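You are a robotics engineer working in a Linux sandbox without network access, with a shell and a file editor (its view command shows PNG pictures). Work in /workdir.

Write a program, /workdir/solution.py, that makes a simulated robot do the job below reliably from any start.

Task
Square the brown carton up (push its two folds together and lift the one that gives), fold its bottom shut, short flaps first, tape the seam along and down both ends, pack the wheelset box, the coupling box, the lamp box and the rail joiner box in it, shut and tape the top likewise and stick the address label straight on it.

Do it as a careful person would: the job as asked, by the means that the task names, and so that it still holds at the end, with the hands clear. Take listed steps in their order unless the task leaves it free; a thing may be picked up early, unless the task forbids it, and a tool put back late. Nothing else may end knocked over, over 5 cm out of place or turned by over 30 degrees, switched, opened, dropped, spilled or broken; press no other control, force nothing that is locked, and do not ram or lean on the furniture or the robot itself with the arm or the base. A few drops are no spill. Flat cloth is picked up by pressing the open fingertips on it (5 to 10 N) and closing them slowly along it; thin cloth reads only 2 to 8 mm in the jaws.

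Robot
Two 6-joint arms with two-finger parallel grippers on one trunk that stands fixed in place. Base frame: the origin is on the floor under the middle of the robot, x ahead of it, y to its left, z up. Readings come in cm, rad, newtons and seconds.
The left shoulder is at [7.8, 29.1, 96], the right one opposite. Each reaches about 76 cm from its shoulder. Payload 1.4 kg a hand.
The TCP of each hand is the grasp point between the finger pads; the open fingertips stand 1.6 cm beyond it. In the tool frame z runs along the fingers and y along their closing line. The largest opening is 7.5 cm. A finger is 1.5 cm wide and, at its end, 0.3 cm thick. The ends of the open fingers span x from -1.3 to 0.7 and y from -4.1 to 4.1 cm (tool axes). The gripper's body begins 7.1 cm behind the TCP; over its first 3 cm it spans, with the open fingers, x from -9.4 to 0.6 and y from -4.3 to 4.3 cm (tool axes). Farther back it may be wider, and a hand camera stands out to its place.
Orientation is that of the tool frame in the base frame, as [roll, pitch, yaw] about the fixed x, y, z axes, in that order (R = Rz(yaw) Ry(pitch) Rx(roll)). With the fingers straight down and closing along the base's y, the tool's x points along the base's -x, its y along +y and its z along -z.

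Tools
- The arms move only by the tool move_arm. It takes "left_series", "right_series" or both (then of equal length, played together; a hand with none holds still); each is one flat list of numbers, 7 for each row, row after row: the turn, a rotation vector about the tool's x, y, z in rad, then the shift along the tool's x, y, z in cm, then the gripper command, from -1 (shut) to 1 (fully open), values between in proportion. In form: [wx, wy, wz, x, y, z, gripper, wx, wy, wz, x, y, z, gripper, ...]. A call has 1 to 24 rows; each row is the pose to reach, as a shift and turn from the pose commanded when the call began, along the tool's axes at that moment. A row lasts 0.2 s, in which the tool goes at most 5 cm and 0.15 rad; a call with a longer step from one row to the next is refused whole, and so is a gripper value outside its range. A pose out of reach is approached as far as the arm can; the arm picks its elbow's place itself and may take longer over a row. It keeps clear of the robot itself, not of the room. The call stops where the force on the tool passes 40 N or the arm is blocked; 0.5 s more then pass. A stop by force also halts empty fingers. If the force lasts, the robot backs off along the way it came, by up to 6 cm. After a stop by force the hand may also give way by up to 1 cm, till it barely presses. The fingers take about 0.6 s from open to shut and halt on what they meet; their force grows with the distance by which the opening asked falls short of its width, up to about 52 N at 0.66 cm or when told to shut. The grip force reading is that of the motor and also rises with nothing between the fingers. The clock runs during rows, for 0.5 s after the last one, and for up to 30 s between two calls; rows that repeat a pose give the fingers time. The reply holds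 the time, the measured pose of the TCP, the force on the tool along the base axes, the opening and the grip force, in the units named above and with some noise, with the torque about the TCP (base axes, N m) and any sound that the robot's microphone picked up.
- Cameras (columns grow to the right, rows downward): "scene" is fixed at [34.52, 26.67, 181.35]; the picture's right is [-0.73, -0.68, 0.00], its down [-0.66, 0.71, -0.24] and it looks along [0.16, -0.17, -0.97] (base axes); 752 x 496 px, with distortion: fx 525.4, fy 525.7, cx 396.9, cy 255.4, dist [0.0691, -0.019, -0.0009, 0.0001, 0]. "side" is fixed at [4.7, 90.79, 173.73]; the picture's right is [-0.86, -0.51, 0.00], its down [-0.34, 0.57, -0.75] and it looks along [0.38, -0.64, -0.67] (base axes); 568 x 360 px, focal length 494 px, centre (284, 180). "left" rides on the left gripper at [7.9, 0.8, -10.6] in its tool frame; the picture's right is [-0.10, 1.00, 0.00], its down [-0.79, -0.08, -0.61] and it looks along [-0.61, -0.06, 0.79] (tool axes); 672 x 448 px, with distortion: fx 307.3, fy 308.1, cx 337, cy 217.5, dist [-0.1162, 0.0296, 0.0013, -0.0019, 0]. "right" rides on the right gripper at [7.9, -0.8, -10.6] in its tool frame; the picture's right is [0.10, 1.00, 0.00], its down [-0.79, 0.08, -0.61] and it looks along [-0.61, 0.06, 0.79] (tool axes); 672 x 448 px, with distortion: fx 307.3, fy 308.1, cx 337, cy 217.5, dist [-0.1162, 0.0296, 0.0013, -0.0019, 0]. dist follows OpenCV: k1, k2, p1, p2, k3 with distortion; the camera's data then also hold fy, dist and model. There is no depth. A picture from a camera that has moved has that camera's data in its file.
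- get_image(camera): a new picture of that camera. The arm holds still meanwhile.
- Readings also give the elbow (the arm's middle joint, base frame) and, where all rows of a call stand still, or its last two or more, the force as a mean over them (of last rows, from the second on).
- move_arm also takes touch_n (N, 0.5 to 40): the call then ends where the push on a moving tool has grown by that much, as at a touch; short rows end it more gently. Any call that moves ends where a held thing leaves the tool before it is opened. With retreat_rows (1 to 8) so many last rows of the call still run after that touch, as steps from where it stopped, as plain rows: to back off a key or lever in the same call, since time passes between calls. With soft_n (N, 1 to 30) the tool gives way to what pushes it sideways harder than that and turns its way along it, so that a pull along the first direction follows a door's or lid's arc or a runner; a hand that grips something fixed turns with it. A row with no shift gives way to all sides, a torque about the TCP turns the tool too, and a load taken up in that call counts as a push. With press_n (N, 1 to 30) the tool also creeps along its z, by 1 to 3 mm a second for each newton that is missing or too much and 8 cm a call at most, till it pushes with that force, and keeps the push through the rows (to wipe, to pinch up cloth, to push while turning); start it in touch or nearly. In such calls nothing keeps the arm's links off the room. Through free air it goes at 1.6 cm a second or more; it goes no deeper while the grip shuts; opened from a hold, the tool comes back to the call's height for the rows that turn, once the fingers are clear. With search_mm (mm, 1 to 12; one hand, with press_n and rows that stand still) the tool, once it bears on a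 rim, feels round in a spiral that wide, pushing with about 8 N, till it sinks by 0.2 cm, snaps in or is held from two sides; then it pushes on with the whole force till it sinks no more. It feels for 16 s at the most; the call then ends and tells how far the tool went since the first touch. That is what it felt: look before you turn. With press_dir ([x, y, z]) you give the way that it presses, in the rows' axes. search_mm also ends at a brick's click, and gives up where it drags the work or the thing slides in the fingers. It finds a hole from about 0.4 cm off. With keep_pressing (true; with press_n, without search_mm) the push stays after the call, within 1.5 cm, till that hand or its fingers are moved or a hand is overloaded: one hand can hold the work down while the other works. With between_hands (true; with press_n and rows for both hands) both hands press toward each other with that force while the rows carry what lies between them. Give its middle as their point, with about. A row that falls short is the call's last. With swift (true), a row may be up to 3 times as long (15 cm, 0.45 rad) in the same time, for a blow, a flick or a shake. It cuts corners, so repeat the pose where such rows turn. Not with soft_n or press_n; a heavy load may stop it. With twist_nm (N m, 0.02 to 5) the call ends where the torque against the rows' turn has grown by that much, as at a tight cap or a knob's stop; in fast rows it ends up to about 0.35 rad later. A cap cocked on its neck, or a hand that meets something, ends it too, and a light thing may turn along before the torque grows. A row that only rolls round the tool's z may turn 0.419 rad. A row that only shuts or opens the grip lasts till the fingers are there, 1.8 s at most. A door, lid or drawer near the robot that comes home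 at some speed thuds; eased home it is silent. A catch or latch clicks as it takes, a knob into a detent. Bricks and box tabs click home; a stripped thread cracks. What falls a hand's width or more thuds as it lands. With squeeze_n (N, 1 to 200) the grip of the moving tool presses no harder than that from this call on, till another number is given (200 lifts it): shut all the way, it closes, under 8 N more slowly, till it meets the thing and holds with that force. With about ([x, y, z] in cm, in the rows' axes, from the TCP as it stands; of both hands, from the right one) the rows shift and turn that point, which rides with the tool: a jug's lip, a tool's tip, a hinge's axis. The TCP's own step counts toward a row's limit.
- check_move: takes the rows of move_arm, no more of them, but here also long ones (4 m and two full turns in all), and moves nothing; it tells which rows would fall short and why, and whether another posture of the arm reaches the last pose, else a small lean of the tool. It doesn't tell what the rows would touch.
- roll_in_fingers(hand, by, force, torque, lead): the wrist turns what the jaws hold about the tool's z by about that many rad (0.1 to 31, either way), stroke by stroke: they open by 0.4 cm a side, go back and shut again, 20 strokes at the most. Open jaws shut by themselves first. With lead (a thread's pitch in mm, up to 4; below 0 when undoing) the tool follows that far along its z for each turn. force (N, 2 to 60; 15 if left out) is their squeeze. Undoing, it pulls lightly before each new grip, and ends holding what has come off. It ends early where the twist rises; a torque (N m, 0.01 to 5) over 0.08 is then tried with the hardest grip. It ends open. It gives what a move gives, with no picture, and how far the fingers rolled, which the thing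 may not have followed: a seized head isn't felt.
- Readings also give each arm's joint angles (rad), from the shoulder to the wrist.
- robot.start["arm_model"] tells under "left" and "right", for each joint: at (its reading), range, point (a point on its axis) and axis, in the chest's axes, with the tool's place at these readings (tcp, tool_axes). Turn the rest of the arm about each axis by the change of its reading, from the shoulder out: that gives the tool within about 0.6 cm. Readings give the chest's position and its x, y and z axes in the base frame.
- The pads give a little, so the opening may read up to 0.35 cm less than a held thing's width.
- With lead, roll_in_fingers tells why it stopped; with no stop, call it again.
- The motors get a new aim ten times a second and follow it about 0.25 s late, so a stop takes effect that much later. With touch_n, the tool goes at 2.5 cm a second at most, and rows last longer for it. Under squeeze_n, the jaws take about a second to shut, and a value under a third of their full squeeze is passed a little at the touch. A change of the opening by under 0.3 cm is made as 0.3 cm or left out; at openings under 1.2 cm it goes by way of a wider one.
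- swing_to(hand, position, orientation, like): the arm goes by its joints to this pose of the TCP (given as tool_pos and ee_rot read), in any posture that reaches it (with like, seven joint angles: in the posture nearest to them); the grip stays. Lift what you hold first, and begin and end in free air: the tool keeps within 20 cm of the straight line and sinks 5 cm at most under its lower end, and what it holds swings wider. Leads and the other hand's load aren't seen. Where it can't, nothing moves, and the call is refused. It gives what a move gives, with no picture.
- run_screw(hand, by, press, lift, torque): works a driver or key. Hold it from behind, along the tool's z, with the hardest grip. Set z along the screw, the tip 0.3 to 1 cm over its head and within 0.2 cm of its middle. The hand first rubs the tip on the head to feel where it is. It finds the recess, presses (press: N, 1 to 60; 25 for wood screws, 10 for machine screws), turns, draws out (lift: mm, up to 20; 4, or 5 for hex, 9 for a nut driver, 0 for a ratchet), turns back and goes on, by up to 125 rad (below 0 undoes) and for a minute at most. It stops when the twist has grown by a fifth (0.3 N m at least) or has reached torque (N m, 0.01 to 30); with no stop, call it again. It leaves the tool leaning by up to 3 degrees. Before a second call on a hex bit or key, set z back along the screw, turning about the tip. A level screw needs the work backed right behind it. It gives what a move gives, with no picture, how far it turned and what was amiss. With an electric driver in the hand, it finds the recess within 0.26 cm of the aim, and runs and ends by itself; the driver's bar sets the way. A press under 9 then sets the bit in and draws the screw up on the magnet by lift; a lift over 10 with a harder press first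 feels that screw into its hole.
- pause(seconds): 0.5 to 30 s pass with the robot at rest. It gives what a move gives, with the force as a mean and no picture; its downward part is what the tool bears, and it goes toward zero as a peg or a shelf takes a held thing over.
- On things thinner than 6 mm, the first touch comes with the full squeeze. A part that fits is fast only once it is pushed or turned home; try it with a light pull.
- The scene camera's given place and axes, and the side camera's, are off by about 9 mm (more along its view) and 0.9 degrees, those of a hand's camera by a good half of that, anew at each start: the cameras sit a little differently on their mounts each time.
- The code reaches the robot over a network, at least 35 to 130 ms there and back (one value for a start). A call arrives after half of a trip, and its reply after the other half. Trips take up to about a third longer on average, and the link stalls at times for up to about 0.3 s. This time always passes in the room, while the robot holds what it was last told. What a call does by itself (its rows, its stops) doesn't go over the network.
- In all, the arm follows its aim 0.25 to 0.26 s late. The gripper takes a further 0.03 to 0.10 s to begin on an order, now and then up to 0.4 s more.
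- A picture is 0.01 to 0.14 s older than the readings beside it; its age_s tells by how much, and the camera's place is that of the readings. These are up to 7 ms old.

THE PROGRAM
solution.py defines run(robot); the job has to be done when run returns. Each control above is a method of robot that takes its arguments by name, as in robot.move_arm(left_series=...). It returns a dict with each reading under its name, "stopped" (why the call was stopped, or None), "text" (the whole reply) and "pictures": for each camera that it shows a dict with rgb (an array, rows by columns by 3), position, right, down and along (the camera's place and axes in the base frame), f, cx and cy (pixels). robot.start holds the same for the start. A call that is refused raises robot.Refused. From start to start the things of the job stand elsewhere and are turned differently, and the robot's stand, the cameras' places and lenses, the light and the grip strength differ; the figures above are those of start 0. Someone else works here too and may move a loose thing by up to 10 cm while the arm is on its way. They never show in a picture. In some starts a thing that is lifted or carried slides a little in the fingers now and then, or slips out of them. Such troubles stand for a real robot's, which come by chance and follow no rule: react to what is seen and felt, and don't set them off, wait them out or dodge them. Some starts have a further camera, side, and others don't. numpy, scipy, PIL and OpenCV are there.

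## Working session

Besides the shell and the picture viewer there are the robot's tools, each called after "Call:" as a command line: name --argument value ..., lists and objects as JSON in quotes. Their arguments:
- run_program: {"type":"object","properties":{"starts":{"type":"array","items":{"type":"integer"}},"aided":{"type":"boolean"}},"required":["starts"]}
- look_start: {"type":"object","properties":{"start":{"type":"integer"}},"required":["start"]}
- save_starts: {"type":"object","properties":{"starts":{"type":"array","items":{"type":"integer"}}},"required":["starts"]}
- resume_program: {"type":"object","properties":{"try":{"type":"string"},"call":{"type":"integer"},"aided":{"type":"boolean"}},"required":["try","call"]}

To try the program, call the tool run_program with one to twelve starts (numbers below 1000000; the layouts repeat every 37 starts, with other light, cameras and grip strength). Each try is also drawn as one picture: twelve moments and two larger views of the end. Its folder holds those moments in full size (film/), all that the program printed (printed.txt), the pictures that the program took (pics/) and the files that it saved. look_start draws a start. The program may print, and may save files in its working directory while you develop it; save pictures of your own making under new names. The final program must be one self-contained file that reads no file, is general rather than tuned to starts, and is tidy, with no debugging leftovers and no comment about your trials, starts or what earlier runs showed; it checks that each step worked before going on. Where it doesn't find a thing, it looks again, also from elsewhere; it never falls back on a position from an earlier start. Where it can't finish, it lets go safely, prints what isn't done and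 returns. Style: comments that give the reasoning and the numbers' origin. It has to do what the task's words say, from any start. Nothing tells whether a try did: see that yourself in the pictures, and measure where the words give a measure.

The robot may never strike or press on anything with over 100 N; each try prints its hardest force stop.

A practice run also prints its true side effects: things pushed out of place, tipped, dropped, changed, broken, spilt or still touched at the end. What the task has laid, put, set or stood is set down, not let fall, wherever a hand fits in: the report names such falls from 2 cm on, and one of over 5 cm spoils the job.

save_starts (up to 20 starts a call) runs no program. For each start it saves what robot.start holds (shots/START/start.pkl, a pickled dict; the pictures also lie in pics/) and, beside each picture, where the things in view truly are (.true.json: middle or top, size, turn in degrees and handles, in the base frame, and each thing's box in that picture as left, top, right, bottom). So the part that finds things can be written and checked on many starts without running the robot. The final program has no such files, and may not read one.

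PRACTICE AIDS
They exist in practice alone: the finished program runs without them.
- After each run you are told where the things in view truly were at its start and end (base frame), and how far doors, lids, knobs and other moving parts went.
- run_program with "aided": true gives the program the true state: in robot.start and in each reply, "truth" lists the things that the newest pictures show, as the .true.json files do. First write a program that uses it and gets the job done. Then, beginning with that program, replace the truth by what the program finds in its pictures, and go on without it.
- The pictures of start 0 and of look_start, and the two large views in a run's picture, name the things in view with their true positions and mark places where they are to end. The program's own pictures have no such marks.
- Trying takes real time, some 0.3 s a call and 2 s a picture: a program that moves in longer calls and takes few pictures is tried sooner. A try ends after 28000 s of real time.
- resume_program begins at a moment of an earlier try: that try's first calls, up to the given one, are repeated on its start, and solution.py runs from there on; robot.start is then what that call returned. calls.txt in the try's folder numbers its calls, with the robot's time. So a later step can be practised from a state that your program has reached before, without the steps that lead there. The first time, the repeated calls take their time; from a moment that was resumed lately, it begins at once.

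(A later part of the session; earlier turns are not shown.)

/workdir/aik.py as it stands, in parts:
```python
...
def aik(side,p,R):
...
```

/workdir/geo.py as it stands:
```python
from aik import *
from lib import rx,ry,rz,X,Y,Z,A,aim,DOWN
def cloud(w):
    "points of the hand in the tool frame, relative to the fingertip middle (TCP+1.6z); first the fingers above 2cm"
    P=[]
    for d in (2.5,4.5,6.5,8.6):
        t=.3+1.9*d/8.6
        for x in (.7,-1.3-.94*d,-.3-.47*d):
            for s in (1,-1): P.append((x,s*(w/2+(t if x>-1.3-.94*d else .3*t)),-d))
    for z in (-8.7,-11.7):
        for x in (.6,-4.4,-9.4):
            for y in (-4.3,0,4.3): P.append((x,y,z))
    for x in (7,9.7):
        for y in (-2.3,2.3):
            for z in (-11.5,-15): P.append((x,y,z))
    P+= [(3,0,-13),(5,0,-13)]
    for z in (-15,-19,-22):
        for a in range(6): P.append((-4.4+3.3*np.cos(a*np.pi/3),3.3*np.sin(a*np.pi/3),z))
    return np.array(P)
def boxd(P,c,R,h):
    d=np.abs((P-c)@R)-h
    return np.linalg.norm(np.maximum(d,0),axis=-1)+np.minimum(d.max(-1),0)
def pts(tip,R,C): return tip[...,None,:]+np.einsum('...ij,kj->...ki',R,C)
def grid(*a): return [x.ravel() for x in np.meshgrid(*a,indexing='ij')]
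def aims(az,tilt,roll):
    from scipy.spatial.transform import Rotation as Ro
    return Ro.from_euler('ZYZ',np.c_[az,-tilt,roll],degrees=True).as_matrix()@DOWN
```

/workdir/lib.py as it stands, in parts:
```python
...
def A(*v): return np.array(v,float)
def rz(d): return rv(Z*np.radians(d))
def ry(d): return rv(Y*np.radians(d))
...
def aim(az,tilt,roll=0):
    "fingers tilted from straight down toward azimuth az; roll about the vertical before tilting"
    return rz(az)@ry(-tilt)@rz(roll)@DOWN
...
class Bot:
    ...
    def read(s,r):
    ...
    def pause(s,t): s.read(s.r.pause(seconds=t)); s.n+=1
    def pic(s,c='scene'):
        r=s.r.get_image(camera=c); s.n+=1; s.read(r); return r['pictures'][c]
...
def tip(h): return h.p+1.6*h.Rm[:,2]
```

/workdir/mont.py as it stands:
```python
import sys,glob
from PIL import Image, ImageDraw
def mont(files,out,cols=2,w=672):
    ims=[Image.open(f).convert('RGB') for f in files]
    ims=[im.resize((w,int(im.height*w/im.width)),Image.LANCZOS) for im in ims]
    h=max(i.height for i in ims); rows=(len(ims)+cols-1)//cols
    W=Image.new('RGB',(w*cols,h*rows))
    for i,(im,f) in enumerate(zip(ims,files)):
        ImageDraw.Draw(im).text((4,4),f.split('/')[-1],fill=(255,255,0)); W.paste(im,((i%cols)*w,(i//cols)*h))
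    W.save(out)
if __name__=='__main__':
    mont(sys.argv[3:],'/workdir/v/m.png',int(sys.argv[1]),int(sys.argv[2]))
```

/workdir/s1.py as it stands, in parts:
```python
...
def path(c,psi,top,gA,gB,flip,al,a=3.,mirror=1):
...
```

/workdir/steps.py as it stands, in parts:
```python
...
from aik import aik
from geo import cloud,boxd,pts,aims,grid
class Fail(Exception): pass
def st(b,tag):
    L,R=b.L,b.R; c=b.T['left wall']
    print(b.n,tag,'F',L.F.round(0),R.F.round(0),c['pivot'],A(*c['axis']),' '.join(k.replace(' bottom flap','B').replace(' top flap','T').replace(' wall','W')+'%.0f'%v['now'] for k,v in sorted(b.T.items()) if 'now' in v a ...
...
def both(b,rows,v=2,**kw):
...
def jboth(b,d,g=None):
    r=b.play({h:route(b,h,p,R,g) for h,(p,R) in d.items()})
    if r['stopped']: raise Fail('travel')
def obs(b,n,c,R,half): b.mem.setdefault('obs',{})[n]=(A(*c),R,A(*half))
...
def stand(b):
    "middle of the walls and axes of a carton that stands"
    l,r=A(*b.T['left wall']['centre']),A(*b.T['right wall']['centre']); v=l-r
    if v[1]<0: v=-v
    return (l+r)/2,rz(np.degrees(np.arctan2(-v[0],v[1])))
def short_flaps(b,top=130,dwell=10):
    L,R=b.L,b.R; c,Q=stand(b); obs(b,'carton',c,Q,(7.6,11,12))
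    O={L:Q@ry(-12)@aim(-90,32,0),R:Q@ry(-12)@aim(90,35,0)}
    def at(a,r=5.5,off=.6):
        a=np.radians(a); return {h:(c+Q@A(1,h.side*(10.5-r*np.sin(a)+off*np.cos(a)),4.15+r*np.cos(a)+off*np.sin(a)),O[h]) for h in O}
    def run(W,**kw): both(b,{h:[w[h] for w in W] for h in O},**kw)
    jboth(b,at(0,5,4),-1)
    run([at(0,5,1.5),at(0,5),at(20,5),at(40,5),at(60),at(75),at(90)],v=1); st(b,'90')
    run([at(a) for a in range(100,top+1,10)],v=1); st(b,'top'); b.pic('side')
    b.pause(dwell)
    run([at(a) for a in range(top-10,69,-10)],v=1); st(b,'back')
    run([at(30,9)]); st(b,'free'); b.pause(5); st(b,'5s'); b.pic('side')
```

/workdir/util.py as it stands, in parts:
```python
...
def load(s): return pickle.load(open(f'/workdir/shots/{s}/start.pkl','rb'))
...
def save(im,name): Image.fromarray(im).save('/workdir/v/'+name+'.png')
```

```bash
cd /workdir; python3 -c "
import json
t=json.load(open('shots/31/pics/000_scene.true.json'))
print(type(t), t.keys() if isinstance(t,dict) else '')
for x in (t['things'] if isinstance(t,dict) else t): print({k:v for k,v in x.items() if k!='box'})
"
```

```text
<class 'dict'> dict_keys(['time_s', 'things'])
{'name': 'brown carton', 'centre': [48.0, 20.5, 80.2], 'size': [21.0, 9.1, 0.4], 'yaw': -90.0, 'tilt': 0, 'foot_top_z': [80.0, 80.3]}
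{'name': 'wheelset box', 'centre': [45.0, -12.7, 83.1], 'size': [7.0, 4.0, 3.4], 'yaw': 0.0, 'tilt': 0, 'foot_top_z': [81.4, 84.8]}
{'name': 'brown carton inside', 'top': [44.0, 20.5, 87.6], 'size': [19.8, 13.3], 'yaw': -90.0}
{'name': 'coupling box', 'centre': [44.9, -22.1, 82.6], 'size': [6.2, 4.2, 2.4], 'yaw': 2.0, 'tilt': 0, 'foot_top_z': [81.4, 83.8]}
{'name': 'lamp box', 'centre': [55.3, -12.7, 82.8], 'size': [7.2, 3.6, 2.8], 'yaw': -2.0, 'tilt': 0, 'foot_top_z': [81.4, 84.2]}
{'name': 'rail joiner box', 'centre': [55.0, -22.1, 82.7], 'size': [5.2, 3.6, 2.6], 'yaw': -2.0, 'tilt': 0, 'foot_top_z': [81.4, 84.0]}
{'name': 'address label', 'centre': [67.0, -17.5, 88.9], 'size': [7.6, 11.4, 0.0], 'yaw': -90.0, 'tilt': 0, 'foot_top_z': [88.8, 89.0]}
{'name': 'spares board', 'centre': [56.0, -17.5, 80.7], 'size': [19.0, 42.0, 1.4], 'yaw': -90.0, 'tilt': 0, 'foot_top_z': [80.0, 81.4]}
{'name': 'brown carton back bottom flap', 'centre': [39.7, 6.0, 81.1], 'handles': [[36.9, 2.6, 81.1]], 'moves': 'turns', 'axis': [0.0, -1.0, 0.0], 'pivot': [43.4, 6.0, 81.1], 'now': 0.0, 'shut_open': [90.0, 0.0]}
{'name': 'brown carton right bottom flap', 'centre': [40.1, 2.7, 80.4], 'handles': [[37.3, 5.1, 80.3]], 'moves': 'turns', 'axis': [0.0, 1.0, -0.03], 'pivot': [43.8, 2.7, 80.4], 'now': -0.0, 'shut_open': [90.0, 0.0]}
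{'name': 'brown carton front bottom flap', 'centre': [39.7, 20.5, 80.2], 'handles': [[36.9, 23.9, 80.2]], 'moves': 'turns', 'axis': [0.0, 1.0, 0.0], 'pivot': [43.4, 20.5, 80.2], 'now': 0.0, 'shut_open': [90.0, 0.0]}
{'name': 'brown carton left bottom flap', 'centre': [40.1, 23.8, 80.8], 'handles': [[37.3, 21.4, 80.9]], 'moves': 'turns', 'axis': [0.0, -1.0, 0.03], 'pivot': [43.8, 23.8, 80.8], 'now': 0.0, 'shut_open': [90.0, 0.0]}
{'name': 'brown carton back wall', 'centre': [48.0, 6.0, 81.1], 'moves': 'turns', 'axis': [-1.0, 0.0, 0.0], 'pivot': [48.0, -4.5, 80.9], 'now': 178.0, 'shut_open': [90.0, 0.0]}
{'name': 'label feeder', 'centre': [69.6, -17.5, 85.1], 'size': [12.0, 11.8, 7.5], 'yaw': -90.0, 'tilt': 0, 'foot_top_z': [81.4, 88.9]}
{'name': 'brown carton right wall', 'centre': [48.0, 2.7, 80.4], 'moves': 'turns', 'axis': [-1.0, 0.0, 0.0], 'pivot': [48.0, 10.0, 80.3], 'now': 2.0, 'shut_open': [90.0, 0.0]}
{'name': 'brown carton left wall', 'centre': [48.0, 23.8, 80.8], 'moves': 'turns', 'axis': [-1.0, 0.0, 0.0], 'pivot': [48.0, 16.5, 80.9], 'now': 2.0, 'shut_open': [90.0, 0.0]}
```

View /workdir/runs/039_start31/pics/091_side.png

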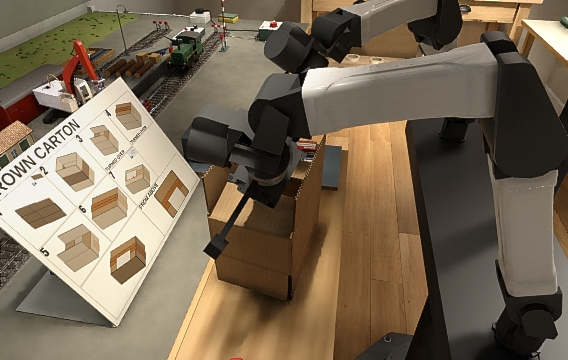

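View /workdir/start0/pics/000_scene.png

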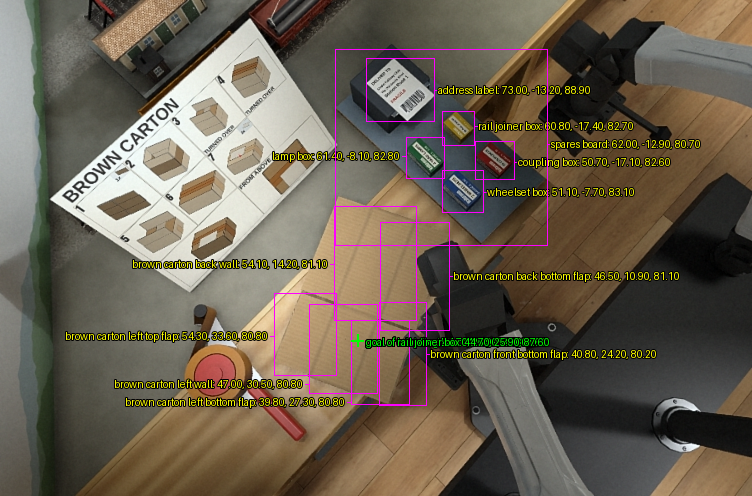

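```bash
cd /workdir; ls runs/005*/pics | head -40; ls runs/020*/pics | head -40; ls v | head -80
```

```text
000_left.json
000_left.png
000_right.json
000_right.png
000_scene.json
000_scene.png
000_side.json
000_side.png
003_right.json
003_right.png
006_right.json
006_right.png
009_right.json
009_right.png
011_right.json
011_right.png
000_left.json
000_left.png
000_right.json
000_right.png
000_scene.json
000_scene.png
000_side.json
000_side.png
012_left.json
012_left.png
014_side.json
014_side.png
020_side.json
020_side.png
021_right.json
021_right.png
a.png
b.png
c.png
log.bin
m.png
m0.png
m1.png
```

```bash
cd /workdir; python3 mont.py 2 672 runs/005*/pics/00[369]_right.png runs/005*/pics/011_right.png; ls runs/00[1-4]*/pics
```

```text
runs/003_start32/pics:
000_left.json
000_left.png
000_right.json
000_right.png
000_scene.json
000_scene.png
000_side.json
000_side.png
002_left.json
002_left.png
004_left.json
004_left.png
006_left.json
006_left.png
009_left.json
009_left.png
011_left.json
011_left.png
015_left.json
015_left.png
019_right.json
019_right.png
021_right.json
021_right.png
023_right.json
023_right.png
025_scene.json
025_scene.png

runs/004_start31/pics:
000_left.json
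000_left.png
000_right.json
000_right.png
000_scene.json
000_scene.png
000_side.json
000_side.png
002_left.json
002_left.png
003_right.json
003_right.png
004_scene.json
004_scene.png
010_left.json
010_left.png
011_right.json
011_right.png
012_side.json
012_side.png
```

View /workdir/v/m.png

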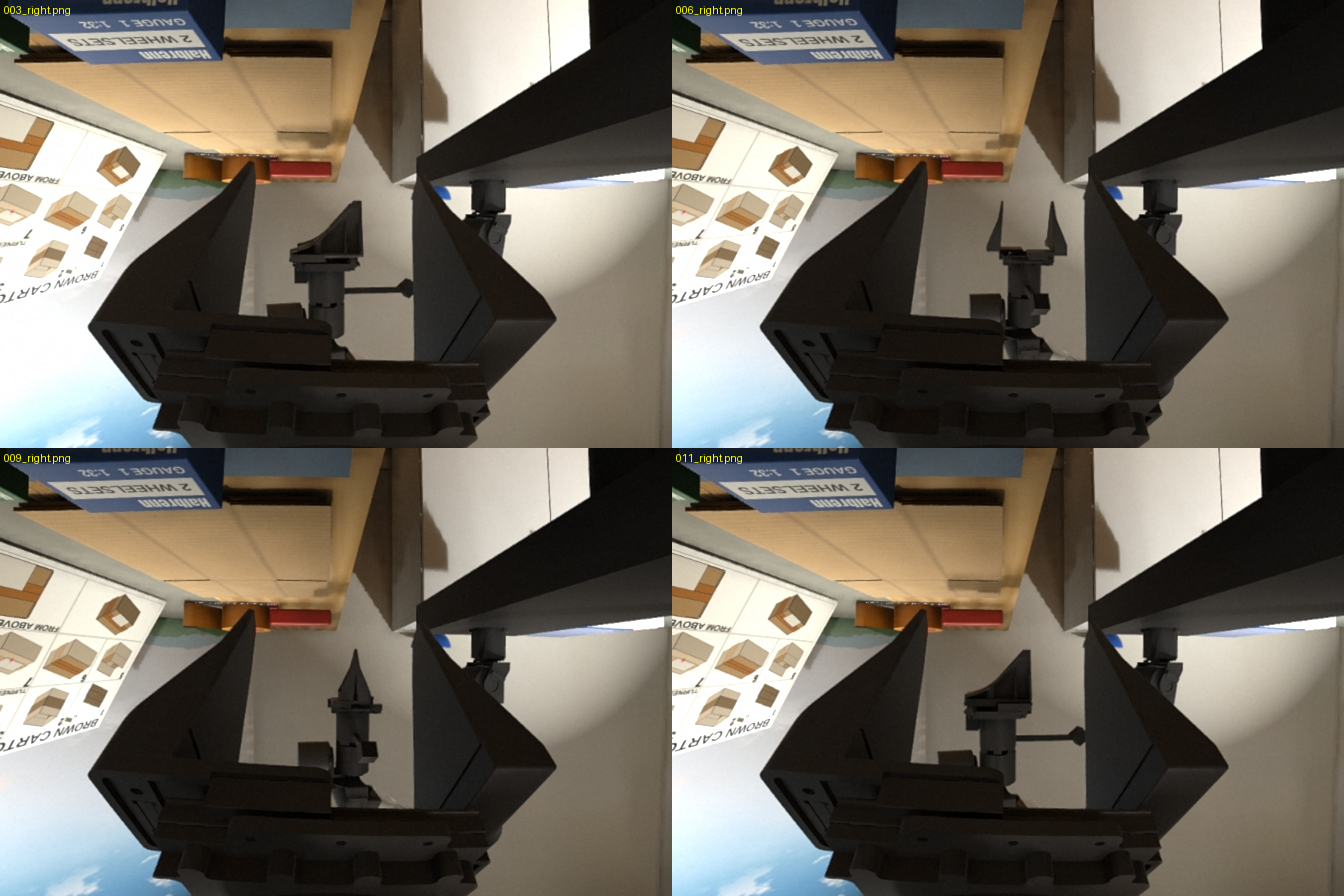

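```bash
cd /workdir; python3 mont.py 4 336 runs/003*/pics/0*_left.png runs/003*/pics/0[12]*_right.png runs/004*/pics/0[01][0-9]_left.png runs/004*/pics/0[01][13]_right.png
```

```text
(no output)
```

View /workdir/v/m.png

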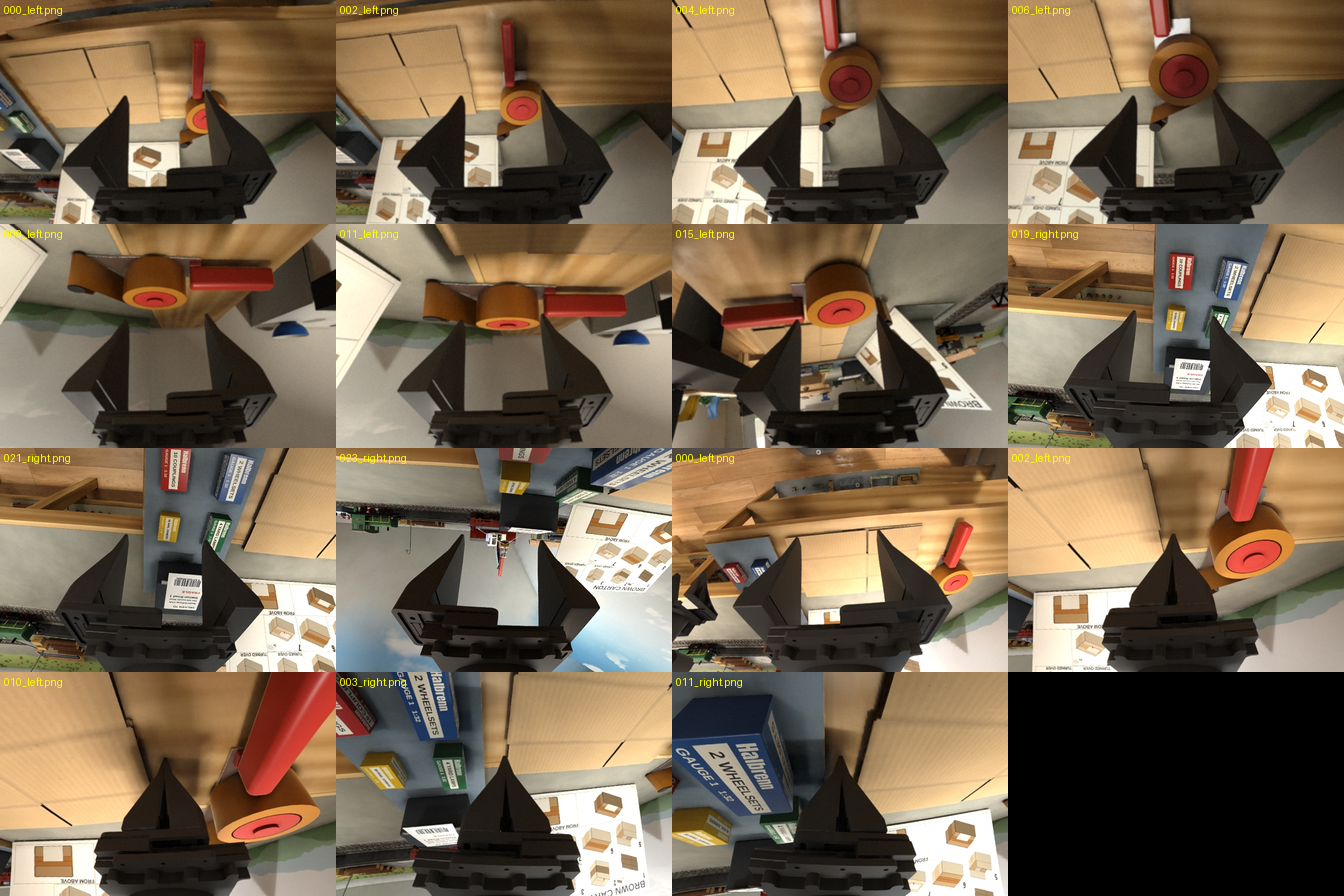

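```bash
cd /workdir; python3 -c "
from PIL import Image
a=Image.open('runs/003_start32/pics/006_left.png').crop((220,0,480,300)).resize((650,750),Image.LANCZOS)
b=Image.open('runs/003_start32/pics/009_left.png').crop((110,20,400,200)).resize((725,450),Image.LANCZOS)
c=Image.open('runs/003_start32/pics/011_left.png').crop((150,80,440,220)).resize((725,350),Image.LANCZOS)
m=Image.new('RGB',(1375,800)); m.paste(a,(0,0)); m.paste(b,(650,0)); m.paste(c,(650,450)); m.save('v/m.png')
a=Image.open('runs/039_start31/pics/091_side.png').crop((0,80,210,330)).resize((840,1000),Image.LANCZOS)
b=Image.open('runs/003_start32/pics/019_right.png').crop((440,250,672,448)).rotate(180).resize((812,693),Image.LANCZOS)
m=Image.new('RGB',(1652,1000)); m.paste(a,(0,0)); m.paste(b,(840,0)); m.resize((1239,750)).save('v/a.png')
"
```

```text
(no output)
```

View /workdir/v/m.png

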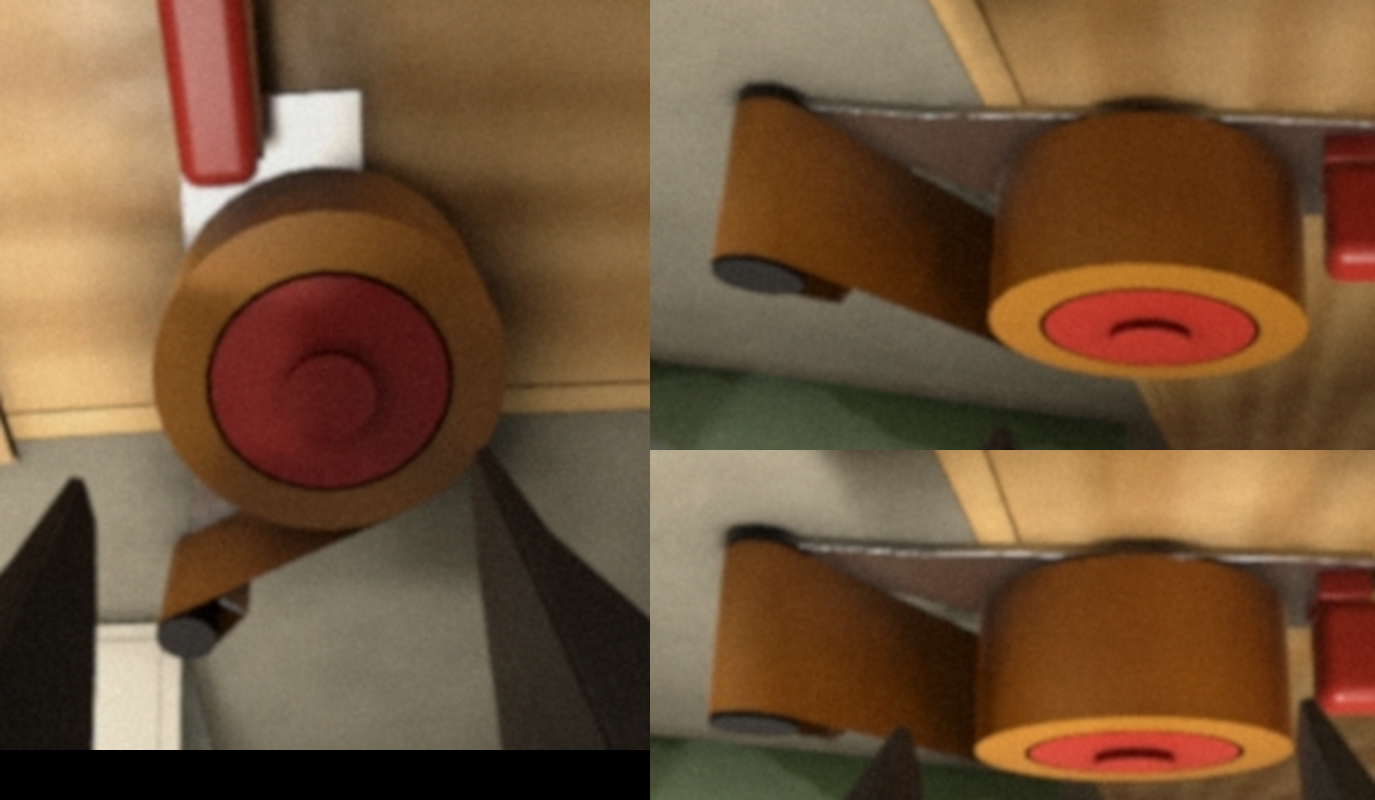

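View /workdir/v/a.png

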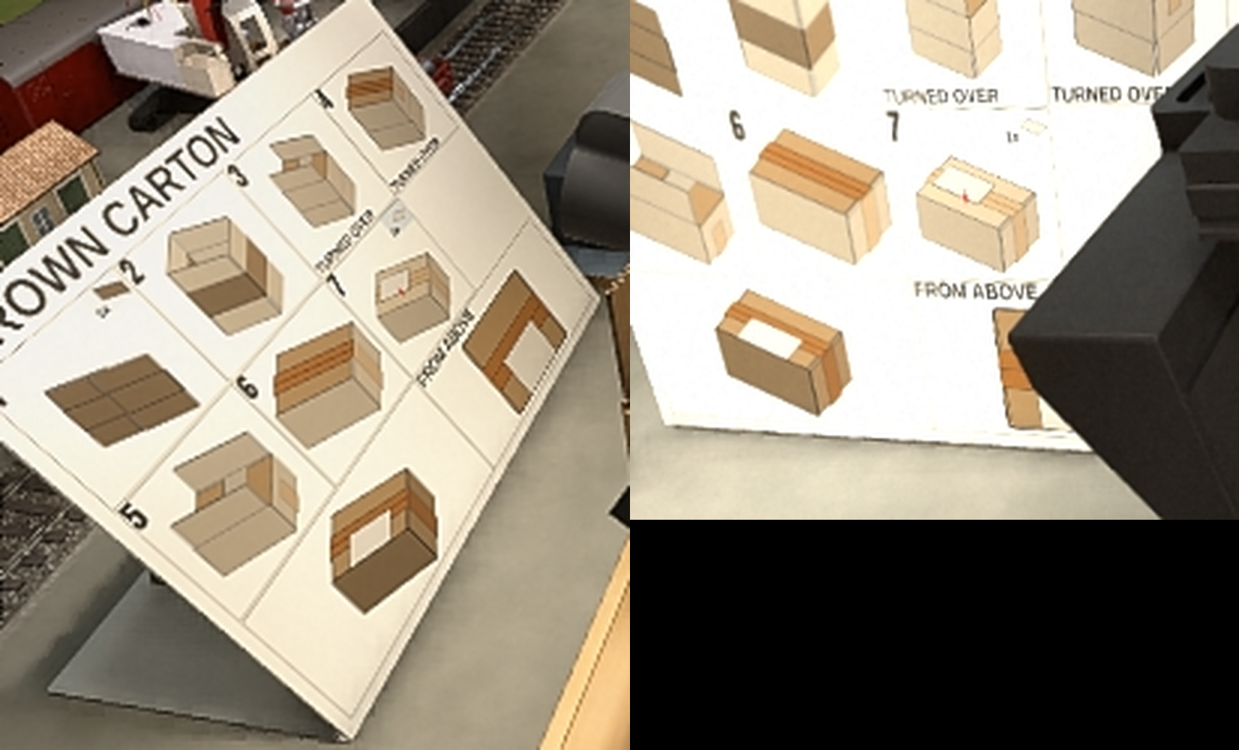

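```bash
cd /workdir; cat > s4.py <<'E'
from geo import *
import sys
c=A(46.8,13.9,91.9); Q=rz(-6)
for side,sx in ((1,1),(-1,-1),(1,-1),(-1,1)):
    az,tilt,roll=grid(np.arange(-120,121,10),np.arange(10,81,5),np.arange(-90,91,15))
    R=Q@aims(az,tilt,roll); m=np.full(len(az),9.); cl=np.full(len(az),9.)
    for a,r,off in ((0,5.5,3),(0,5.5,.6),(30,5.5,.6),(60,5.5,.6),(90,5.5,.6),(0,9,3)):
        t=np.radians(a); p=c+Q@A(sx*(7.25-r*np.sin(t)+off*np.cos(t)),0,4.6+r*np.cos(t)+off*np.sin(t))
        m=np.minimum(m,aik(side,p-1.6*R[:,:,2],R)[1])
        P=pts(np.tile(p,(len(az),1)),R,cloud(0))
        cl=np.minimum(cl,boxd(P,c,Q,A(7.6,10.8,4.9)).min(-1))
        for s in (1,-1):
            cl=np.minimum(cl,boxd(P,c+Q@A(s*(7.25-3.7*np.sin(t)),0,4.6+3.7*np.cos(t)),Q@ry(-s*a),A(.2,10.5,3.7)).min(-1)+.3)
    sc=np.minimum(m,cl*.5); o=np.argsort(-sc)[:6]
    print(side,sx,[(az[i],tilt[i],roll[i],round(m[i],2),round(cl[i],1)) for i in o])
E
python3 s4.py 2>&1 | sed 's/np.int64//g;s/np.float64//g'
```

```text
1 1 [((10), (45), (75), (0.4), (0.7)), ((-10), (45), (-75), (0.43), (0.7)), ((0), (45), (-90), (0.42), (0.7)), ((20), (50), (60), (0.49), (0.7)), ((-20), (50), (-60), (0.58), (0.7)), ((10), (50), (75), (0.42), (0.6))]
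-1 -1 [((50), (50), (90), (0.56), (1.1)), ((60), (55), (0), (0.53), (1.1)), ((40), (50), (-60), (0.53), (1.1)), ((40), (55), (90), (0.57), (1.0)), ((50), (55), (90), (0.61), (1.0)), ((50), (55), (0), (0.5), (1.2))]
1 -1 [((-10), (45), (0), (0.76), (1.6)), ((-20), (45), (0), (0.77), (1.5)), ((0), (45), (-90), (0.75), (1.5)), ((-30), (45), (-15), (0.76), (1.4)), ((-40), (45), (-15), (0.72), (1.4)), ((-10), (45), (15), (0.76), (1.4))]
-1 1 [((70), (60), (90), (0.21), (0.4)), ((30), (60), (-90), (0.24), (0.3)), ((60), (70), (15), (0.22), (0.3)), ((40), (65), (60), (0.16), (0.3)), ((70), (70), (15), (0.14), (0.2)), ((50), (60), (90), (0.22), (0.2))]
```

```bash
cd /workdir; cat > s4.py <<'E'
from geo import *
c=A(46.8,13.9,91.9)
for psi in (-6,-20,-30):
  Q=rz(psi)
  for side,sx,azs in ((1,1,(-90,-80)),(-1,-1,(90,75,60)),(1,-1,(-90,-75,-60)),(-1,1,(90,80))):
    az,tilt,roll=grid(azs,np.arange(30,81,5),np.arange(-90,91,15))
    R=Q@aims(az,tilt,roll); m=np.full(len(az),9.)
    for a,r,off in ((0,5.5,3),(0,5.5,.6),(30,5.5,.6),(60,5.5,.6),(90,5.5,.6),(0,8,3)):
        t=np.radians(a); p=c+Q@A(sx*(7.25-r*np.sin(t)+off*np.cos(t)),0,4.6+r*np.cos(t)+off*np.sin(t))
        m=np.minimum(m,aik(side,p-1.6*R[:,:,2],R)[1])
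    o=np.argsort(-m)[:3]; o2=[i for i in np.argsort(-m) if roll[i]==0][:3]
    print(psi,side,sx,[(az[i],tilt[i],roll[i],round(m[i],2)) for i in [*o,*o2]])
E
python3 s4.py 2>&1 | sed 's/np.int64//g;s/np.float64//g;s/[()]//g'
```

```text
-6 1 1 [-80, 80, -30, 0.15, -80, 80, -15, 0.09, -80, 75, -30, 0.07, -80, 80, 0, -0.0, -80, 75, 0, -0.1, -80, 70, 0, -0.18]
-6 -1 -1 [60, 70, 45, 1.12, 75, 70, 45, 1.1, 75, 75, 15, 1.09, 60, 75, 0, 1.07, 75, 75, 0, 1.06, 60, 70, 0, 1.02]
-6 1 -1 [-60, 55, -30, 0.78, -60, 55, -15, 0.76, -60, 55, 0, 0.75, -60, 55, 0, 0.75, -60, 60, 0, 0.69, -60, 50, 0, 0.65]
-6 -1 1 [80, 80, 75, 0.58, 80, 80, 60, 0.52, 80, 75, 75, 0.48, 80, 80, 0, 0.24, 80, 75, 0, 0.11, 90, 80, 0, 0.05]
-20 1 1 [-80, 55, -45, -0.48, -80, 50, -45, -0.5, -80, 45, -45, -0.53, -80, 65, 0, -0.7, -80, 70, 0, -0.7, -80, 60, 0, -0.71]
-20 -1 -1 [90, 75, 30, 1.09, 75, 75, 0, 1.08, 75, 75, -15, 1.07, 75, 75, 0, 1.08, 60, 75, 0, 1.03, 90, 75, 0, 1.01]
-20 1 -1 [-60, 65, -15, 0.41, -60, 65, 0, 0.4, -60, 65, 15, 0.39, -60, 65, 0, 0.4, -60, 60, 0, 0.37, -60, 55, 0, 0.33]
-20 -1 1 [80, 80, 60, 0.79, 80, 80, 45, 0.73, 90, 80, 60, 0.7, 80, 80, 0, 0.57, 80, 75, 0, 0.44, 90, 80, 0, 0.43]
-30 1 1 [-80, 55, -90, -0.68, -80, 60, -90, -0.69, -80, 50, -45, -0.7, -80, 50, 0, -0.93, -80, 45, 0, -0.93, -80, 40, 0, -0.93]
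-30 -1 -1 [90, 75, -60, 1.04, 90, 75, -45, 1.03, 90, 75, 45, 1.03, 90, 75, 0, 0.98, 75, 75, 0, 0.95, 90, 80, 0, 0.91]
-30 1 -1 [-60, 40, -30, 0.02, -60, 35, -30, 0.02, -60, 40, -15, 0.01, -60, 45, 0, 0.0, -60, 40, 0, 0.0, -60, 50, 0, -0.01]
-30 -1 1 [80, 80, 45, 0.86, 90, 80, 45, 0.84, 80, 80, 30, 0.84, 80, 80, 0, 0.77, 90, 80, 0, 0.67, 80, 75, 0, 0.63]
```

```bash
cd /workdir; cat >> geo.py <<'E'
def dense(w):
    "hand cloud with the fingers finely sampled"
    P=[]
    for d in np.arange(0,8.7,.6):
        t=.3+1.9*d/8.6
        for f in (0,.25,.5,1):
            x=.7+(-2-.94*d)*f
            for s in (1,-1): P.append((x,s*(w/2+(t if f<1 else .3*t)),-d))
    return np.r_[np.array(P),cloud(w)[24:]]
E
cat > s4.py <<'E'
from geo import *
c=A(46.8,13.9,91.9)
for psi in (-6,-15):
  Q=rz(psi)
  for side,sx,azs in ((1,-1,(-90,-75,-60,-45)),(-1,1,(100,90,80,70))):
    az,tilt,roll=grid(azs,np.arange(30,81,5),np.arange(-90,91,15))
    R=Q@aims(az,tilt,roll); m=np.full(len(az),9.); cl=m.copy()
    for a,r,off in ((0,6,3),(0,6,.8),(30,6,.8),(60,6,.8),(90,6,.8),(0,8.5,3)):
        t=np.radians(a); p=c+Q@A(sx*(7.25-r*np.sin(t)+off*np.cos(t)),0,4.6+r*np.cos(t)+off*np.sin(t))
        m=np.minimum(m,aik(side,p-1.6*R[:,:,2],R)[1])
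        P=pts(np.tile(p,(len(az),1)),R,dense(0)[:])
        P=P[:,dense(0)[:,2]<-4]
        cl=np.minimum(cl,boxd(P,c,Q,A(7.6,10.8,4.9)).min(-1))
        for s in (1,-1):
            cl=np.minimum(cl,boxd(P,c+Q@A(s*(7.25-3.7*np.sin(t)),0,4.6+3.7*np.cos(t)),Q@ry(-s*a),A(.2,10.5,3.7)).min(-1))
    o=np.argsort(-np.minimum(m,cl*.4))[:7]
    print(psi,side,sx,[(az[i],tilt[i],roll[i],round(m[i],2),round(cl[i],1),'|') for i in o])
E
python3 s4.py 2>&1 | sed "s/np.int64//g;s/np.float64//g;s/[(),']//g"
```

```text
-6 1 -1 [-45 50 -45 0.85 2.2 | -45 55 -15 0.88 2.1 | -45 55 15 0.92 2.1 | -45 50 -30 0.83 2.3 | -45 55 0 0.91 2.1 | -45 50 -15 0.82 2.3 | -45 50 0 0.81 2.4 |]
-6 -1 1 [70 60 60 0.07 0.1 | 70 60 75 0.15 0.1 | 80 75 -15 0.04 0.1 | 90 65 75 0.03 0.0 | 90 80 0 0.03 0.0 | 80 75 -30 0.01 0.2 | 70 55 90 0.07 0.0 |]
-15 1 -1 [-45 55 -15 0.79 2.1 | -45 55 0 0.78 2.1 | -45 55 15 0.77 2.1 | -45 55 -30 0.8 1.9 | -45 55 30 0.76 1.9 | -45 55 45 0.76 1.8 | -45 50 -30 0.7 2.3 |]
-15 -1 1 [80 70 -15 0.13 0.3 | 80 70 -30 0.1 0.5 | 70 60 45 0.11 0.2 | 80 70 0 0.17 0.2 | 80 75 -30 0.24 0.2 | 80 65 15 0.07 0.2 | 80 55 75 0.07 0.2 |]
```

```bash
cd /workdir; cat > s4.py <<'E'
from geo import *
from scipy.spatial import cKDTree
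c=A(46.8,13.9,91.9); C=dense(0)
def run(psi,side,sx,azs):
    Q=rz(psi)
    az,tilt,roll=grid(azs,np.arange(30,76,5),np.arange(-90,91,30))
    R=Q@aims(az,tilt,roll); m=np.full(len(az),9.); cl=m.copy(); PP=[]; O=[]
    for a,r,gap in ((0,8.5,2),(0,6,2),(0,6,0),(30,6,0),(60,6,0),(90,6,0)):
        t=np.radians(a); u=Q@A(-sx*np.sin(t),0,np.cos(t)); n=Q@A(sx*np.cos(t),0,np.sin(t))
        P=pts(np.zeros((len(az),3)),R,C); on=(P@u+6<7.5)&(C[:,2]>-8)
        off=np.where(on,-P@n,-9).max(1); O.append(off)
        p=c+Q@A(sx*7.25,0,4.6)+u*r+n*(off+.35+gap)[:,None]
        m=np.minimum(m,aik(side,p-1.6*R[:,:,2],R)[1]); P=P+p[:,None]; PP.append(P)
        B=P[:,C[:,2]<-6]
        cl=np.minimum(cl,boxd(B,c,Q,A(7.6,10.8,4.9)).min(-1))
        for s in (1,-1):
            cl=np.minimum(cl,boxd(B,c+Q@A(s*(7.25-3.7*np.sin(t)),0,4.6+3.7*np.cos(t)),Q@ry(-s*a),A(.2,10.5,3.7)).min(-1))
    sc=np.minimum(np.minimum(m,cl*.3),(2.6-O[2])*.5); o=np.argsort(-sc)[:25]
    return [((az[i],tilt[i],roll[i]),sc[i],m[i],cl[i],O[2][i],[P[i] for P in PP]) for i in o]
for psi in (-6,-20):
  for sx in (1,-1):
    Ls=run(psi,1,sx,np.arange(-90,1,15)); Rs=run(psi,-1,-sx,np.arange(30,111,15)); out=[]
    for l in Ls:
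        T=[cKDTree(P[C[:,2]<-3]) for P in l[5]]
        for r in Rs:
            d=min(t.query(P[C[:,2]<-3])[0].min() for t,P in zip(T,r[5]))
            out.append((min(l[1],r[1],d*.1),l[1]+r[1],l[0],np.round(l[2:5],2),r[0],np.round(r[2:5],2),round(d,1)))
    out.sort(key=lambda x:(-x[0],-x[1]))
    print(psi,'left far' if sx>0 else 'left near')
    for x in out[:4]: print('  %.2f'%x[0],*x[2:])
E
python3 s4.py 2>&1 | sed "s/np.int64//g;s/np.float64//g;s/[(),']//g"
```

```text
-6 left far
  0.14 -60 50 -60 [0.21 1.57 2.13] 60 55 -60 [0.62 2.24 1.44] 1.4
  0.13 -15 45 0 [0.13 1.91 2.33] 60 55 -60 [0.62 2.24 1.44] 1.4
  0.11 -30 40 90 [0.11 2.54 2.24] 45 55 -60 [0.7  2.24 1.17] 1.2
  0.11 -30 40 90 [0.11 2.54 2.24] 30 65 -30 [0.8  1.99 0.76] 1.4
-6 left near
  -0.01 -15 50 -30 [0.91 3.73 0.58] 90 75 30 [-0.   -0.04  1.64] 0.7
  -0.01 -30 50 -30 [0.91 3.62 0.37] 90 75 30 [-0.   -0.04  1.64] 1.3
  -0.01 0 55 -30 [0.9  3.24 0.67] 90 75 30 [-0.   -0.04  1.64] 0.4
  -0.01 -30 50 0 [0.89 4.29 0.77] 90 75 30 [-0.   -0.04  1.64] 2.1
-20 left far
  0.12 -15 40 90 [0.13 2.53 2.29] 75 55 -60 [0.57 2.14 1.62] 1.2
  0.10 0 40 90 [0.28 2.67 2.18] 75 55 -60 [0.57 2.14 1.62] 1.0
  0.10 0 35 90 [0.11 3.06 2.06] 45 70 30 [0.59 1.62 0.32] 1.0
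  0.09 0 35 90 [0.11 3.06 2.06] 75 50 90 [0.45 2.34 0.73] 0.9
-20 left near
  0.14 0 50 -30 [0.9  3.73 0.75] 90 75 -30 [0.15 0.45 1.53] 3.3
  0.14 -15 50 -30 [0.89 3.73 0.58] 90 75 -30 [0.15 0.45 1.53] 3.9
  0.14 0 50 30 [0.89 3.73 0.75] 90 75 -30 [0.15 0.45 1.53] 4.7
  0.14 -15 50 60 [0.89 3.33 0.73] 90 75 -30 [0.15 0.45 1.53] 5.1
```

```bash
cd /workdir; sed -i 's/for psi in (-6,-20):/for psi in (-30,-38,-45):/; s/for sx in (1,-1):/for sx in (-1,):/; s/np.arange(-90,1,15)/np.arange(-60,61,15)/; s/np.arange(30,111,15)/np.arange(60,136,10)/; s/d\*.1)/d*.15)/' s4.py; python3 s4.py 2>&1 | sed "s/np.int64//g;s/np.float64//g;s/[(),']//g"; cat s1.py
```

```text
-30 left near
  0.30 -15 55 0 [0.91 3.84 0.74] 90 70 -30 [0.3  1.11 1.41] 4.4
  0.30 -15 55 30 [0.9  3.24 0.8 ] 90 70 -30 [0.3  1.11 1.41] 5.1
  0.30 15 50 30 [0.9  3.73 0.58] 90 70 -30 [0.3  1.11 1.41] 4.0
  0.30 0 50 -30 [0.89 3.73 0.75] 90 70 -30 [0.3  1.11 1.41] 2.8
-38 left near
  0.38 15 50 30 [0.91 3.73 0.58] 80 65 -30 [0.42 1.27 1.85] 2.5
  0.38 0 55 30 [0.91 3.24 0.67] 80 65 -30 [0.42 1.27 1.85] 4.0
  0.38 0 55 0 [0.89 3.84 0.75] 80 65 -30 [0.42 1.27 1.85] 3.7
  0.38 15 50 60 [0.88 3.33 0.23] 80 65 -30 [0.42 1.27 1.85] 3.1
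-45 left near
  0.49 15 50 60 [0.91 3.33 0.23] 90 65 -30 [0.5  1.64 1.3 ] 3.7
  0.49 15 50 30 [0.88 3.73 0.58] 90 65 -30 [0.5  1.64 1.3 ] 3.8
  0.49 15 55 30 [0.88 3.24 0.5 ] 90 65 -30 [0.5  1.64 1.3 ] 4.0
  0.49 0 55 0 [0.88 3.84 0.75] 90 65 -30 [0.5  1.64 1.3 ] 4.1
from aik import *
from lib import rx,ry,rz,X,Y,Z,A
import itertools
def path(c,psi,top,gA,gB,flip,al,a=3.,mirror=1):
    s=rz(psi)@Y; out=[]
    for u,zz,g in [(-12,-5,gA),(-12,1.2,gA),(-6,1.2,gA+(gB-gA)*.25),(0,1.2,(gA+gB)/2),(6,1.2,gA+(gB-gA)*.75),(12,1.2,gB),(12,-6,gB),(12,-6,40)]:
        g=np.radians(g); gx=-s*np.sin(g)-Z*np.cos(g); gy=-s*np.cos(g)+Z*np.sin(g); gz=np.cross(gx,gy)*mirror
        rol=A(c[0],c[1],top+zz)+s*u
        p=rol+gx*(a-23.5)+gy*3.3-gz*.6
        t=np.radians(al); z=-gz*np.cos(t)+gx*np.sin(t); x=flip*(gx*np.cos(t)+gz*np.sin(t))
        out.append((p,np.column_stack([x,np.cross(z,x),z])))
    return np.array([o[0] for o in out]),np.array([o[1] for o in out])
if __name__=='__main__':
  for mirror in (1,-1):
   for flip in (1,-1):
    res=[]
    for psi,al,cx,cy in itertools.product(range(-180,180,15),(-40,-20,0,20,40,60),(42,46,50,54),(8,15,22,29)):
        m=min(aik(1,*path((cx,cy),psi,top,-5,55,flip,al,mirror=mirror))[1].min() for top in (90.5,96.5))
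        res.append((round(m,2),psi,al,cx,cy))
    res.sort(reverse=True); print('mirror',mirror,'flip',flip)
    seen=set()
    for r in res:
        if r[0]>-.15 and (r[1],) not in seen: seen.add((r[1],)); print('  ',*r)
```

```bash
cd /workdir
python3 - <<'E'
s=open('/workdir/steps.py').read()
s=s[:s.index('def short_flaps')]
s=s.replace("from geo import cloud,","from geo import dense,cloud,")
s+='''FING=dense(0); FING=FING[FING[:,2]>-8]
def on_flap(hinge,inward,a,R,r=6.,gap=0.):
    "fingertip place at which the shut fingers just touch the outside of a flap folded by a degrees"
    t=np.radians(a); u=inward*np.sin(t)+Z*np.cos(t); n=-inward*np.cos(t)+Z*np.sin(t)
    P=FING@R.T; mid=R[:,0]*-.3; P=P-mid
    off=np.max(-(P@n)[P@u+r<7.4],initial=0)
    return hinge+u*r+n*(off+.35+gap)-mid,R
def mix(R0,R1,f): return R0@rv(lg(R0.T@R1)*np.clip(f,0,1))
def series(b,W,**kw): return both(b,{h:[w[h] for w in W] for h in W[0]},**kw)
def short_flaps(b,top=134,dwell=15,start=0):
    L,R=b.L,b.R; c,Q=stand(b); obs(b,'carton',c,Q,(7.6,11,12))
    O0={L:Q@ry(-20)@aim(-90,50,0),R:Q@ry(-12)@aim(90,50,0)}
    O1={L:Q@ry(-20)@aim(-90,24,0),R:Q@ry(-18)@aim(90,26,0)}
    def at(a,r=5.7,gap=0): return {h:on_flap(c+Q@A(.5,h.side*10.4,4.15),-Q@Y*h.side,a,mix(O0[h],O1[h],(a-70)/55),r,gap) for h in O0}
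    if not start: jboth(b,at(0,5,3),-1); series(b,[at(0,5,1),at(0,5),at(20,5),at(40,5)],v=.7)
    series(b,[at(a) for a in [*range(60,top,10),top]],v=.7); st(b,'top')
    b.pause(dwell)
    series(b,[at(a) for a in range(top-10,69,-10)]+[at(70,5.7,2)],v=1.5); st(b,'back')
    series(b,[at(30,8,2)]); st(b,'free')
def pinch(b,P0,psi0,path,sq=.7,turn=True):
    "P0 middle of the pinch axis; path [(P,psi,pause)]"
    L,R=b.L,b.R; O={L:aim(-65,70,90),R:aim(72,70,-90)}
    def at(P,ps,w,up=0):
        out={}
        for h in O:
            Rr=rz(ps*(.5 if h is L else .4))@O[h]; out[h]=(P+rz(ps)@Y*h.side*w/2-Rr@A(.7,0,0)+Z*up,Rr)
        return out
    def width(ps): return (tip(L)+L.Rm[:,0]*.7-tip(R)-R.Rm[:,0]*.7)@rz(ps)@Y
    jboth(b,at(P0,psi0,27,1),-1)
    series(b,[at(P0,psi0,24),at(P0,psi0,21.3)],v=.7); w=width(psi0); st(b,'pinch %.2f'%w)
    w=min(w,22.2)-sq
    series(b,[at(P0,psi0,w)],v=.7); P,ps=P0,psi0
    for P1,ps1,wait in path:
        n=int(abs(ps1-ps)/10)+1
        series(b,[at(P+(P1-P)*i/n,ps+(ps1-ps)*i/n,w) for i in range(1,n+1)],v=1); P,ps=P1,ps1
        if wait: b.pause(wait)
        st(b,'path %.2f'%width(ps))
    series(b,[at(P,ps,w+2.5),at(P,ps,w+7)],v=1); st(b,'let go')
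def long_at(b,c,Q):
    L,R=b.L,b.R; O={L:Q@aim(-10,55,0),R:Q@aim(85,65,-30)}
    return lambda a,r=6,gap=0:{h:on_flap(c+Q@A(-h.side*7.25,0,4.6),Q@X*h.side,a,O[h],r,gap) for h in O}
'''
open('/workdir/steps.py','w').write(s)
E
cat > solution.py <<'E'
import sys; sys.path.insert(0,'/workdir')
from steps import *
def run(robot):
    b=Bot(robot); L,R=b.L,b.R; b.verbose=False
    short_flaps(b,start=60)
    c,Q=stand(b); psi=np.degrees(np.arctan2(Q[1,0],Q[0,0]))
    pinch(b,c+Z*2,psi,[(c+Z*2.6,psi,0),(A(46.5,14,94.5),-38,0),(A(46.5,14,93.7),-38,0)]); b.pic('side')
    c,Q=stand(b); print(c,Q[0]); obs(b,'carton',c,Q,(7.6,11,12)); at=long_at(b,c,Q)
    jboth(b,at(0,6,3),-1); b.pic('side')
    series(b,[at(0,6,1),at(0)],v=.7); st(b,0)
    for a in (15,30,60,90):
        series(b,[at(a-10),at(a)],v=.7); st(b,a)
    b.pic('side')
E
```

```text
(no output)
```

Call:
resume_program --try "039" --call 65 --aided true

```text
refused: try: one of 028_start31, 029_start31, 030_start31, 031_start31, 032_start31, 033_start31, 034_start31, 035_start31, 036_start31, 037_start31, 038_start31, 039_start31
```

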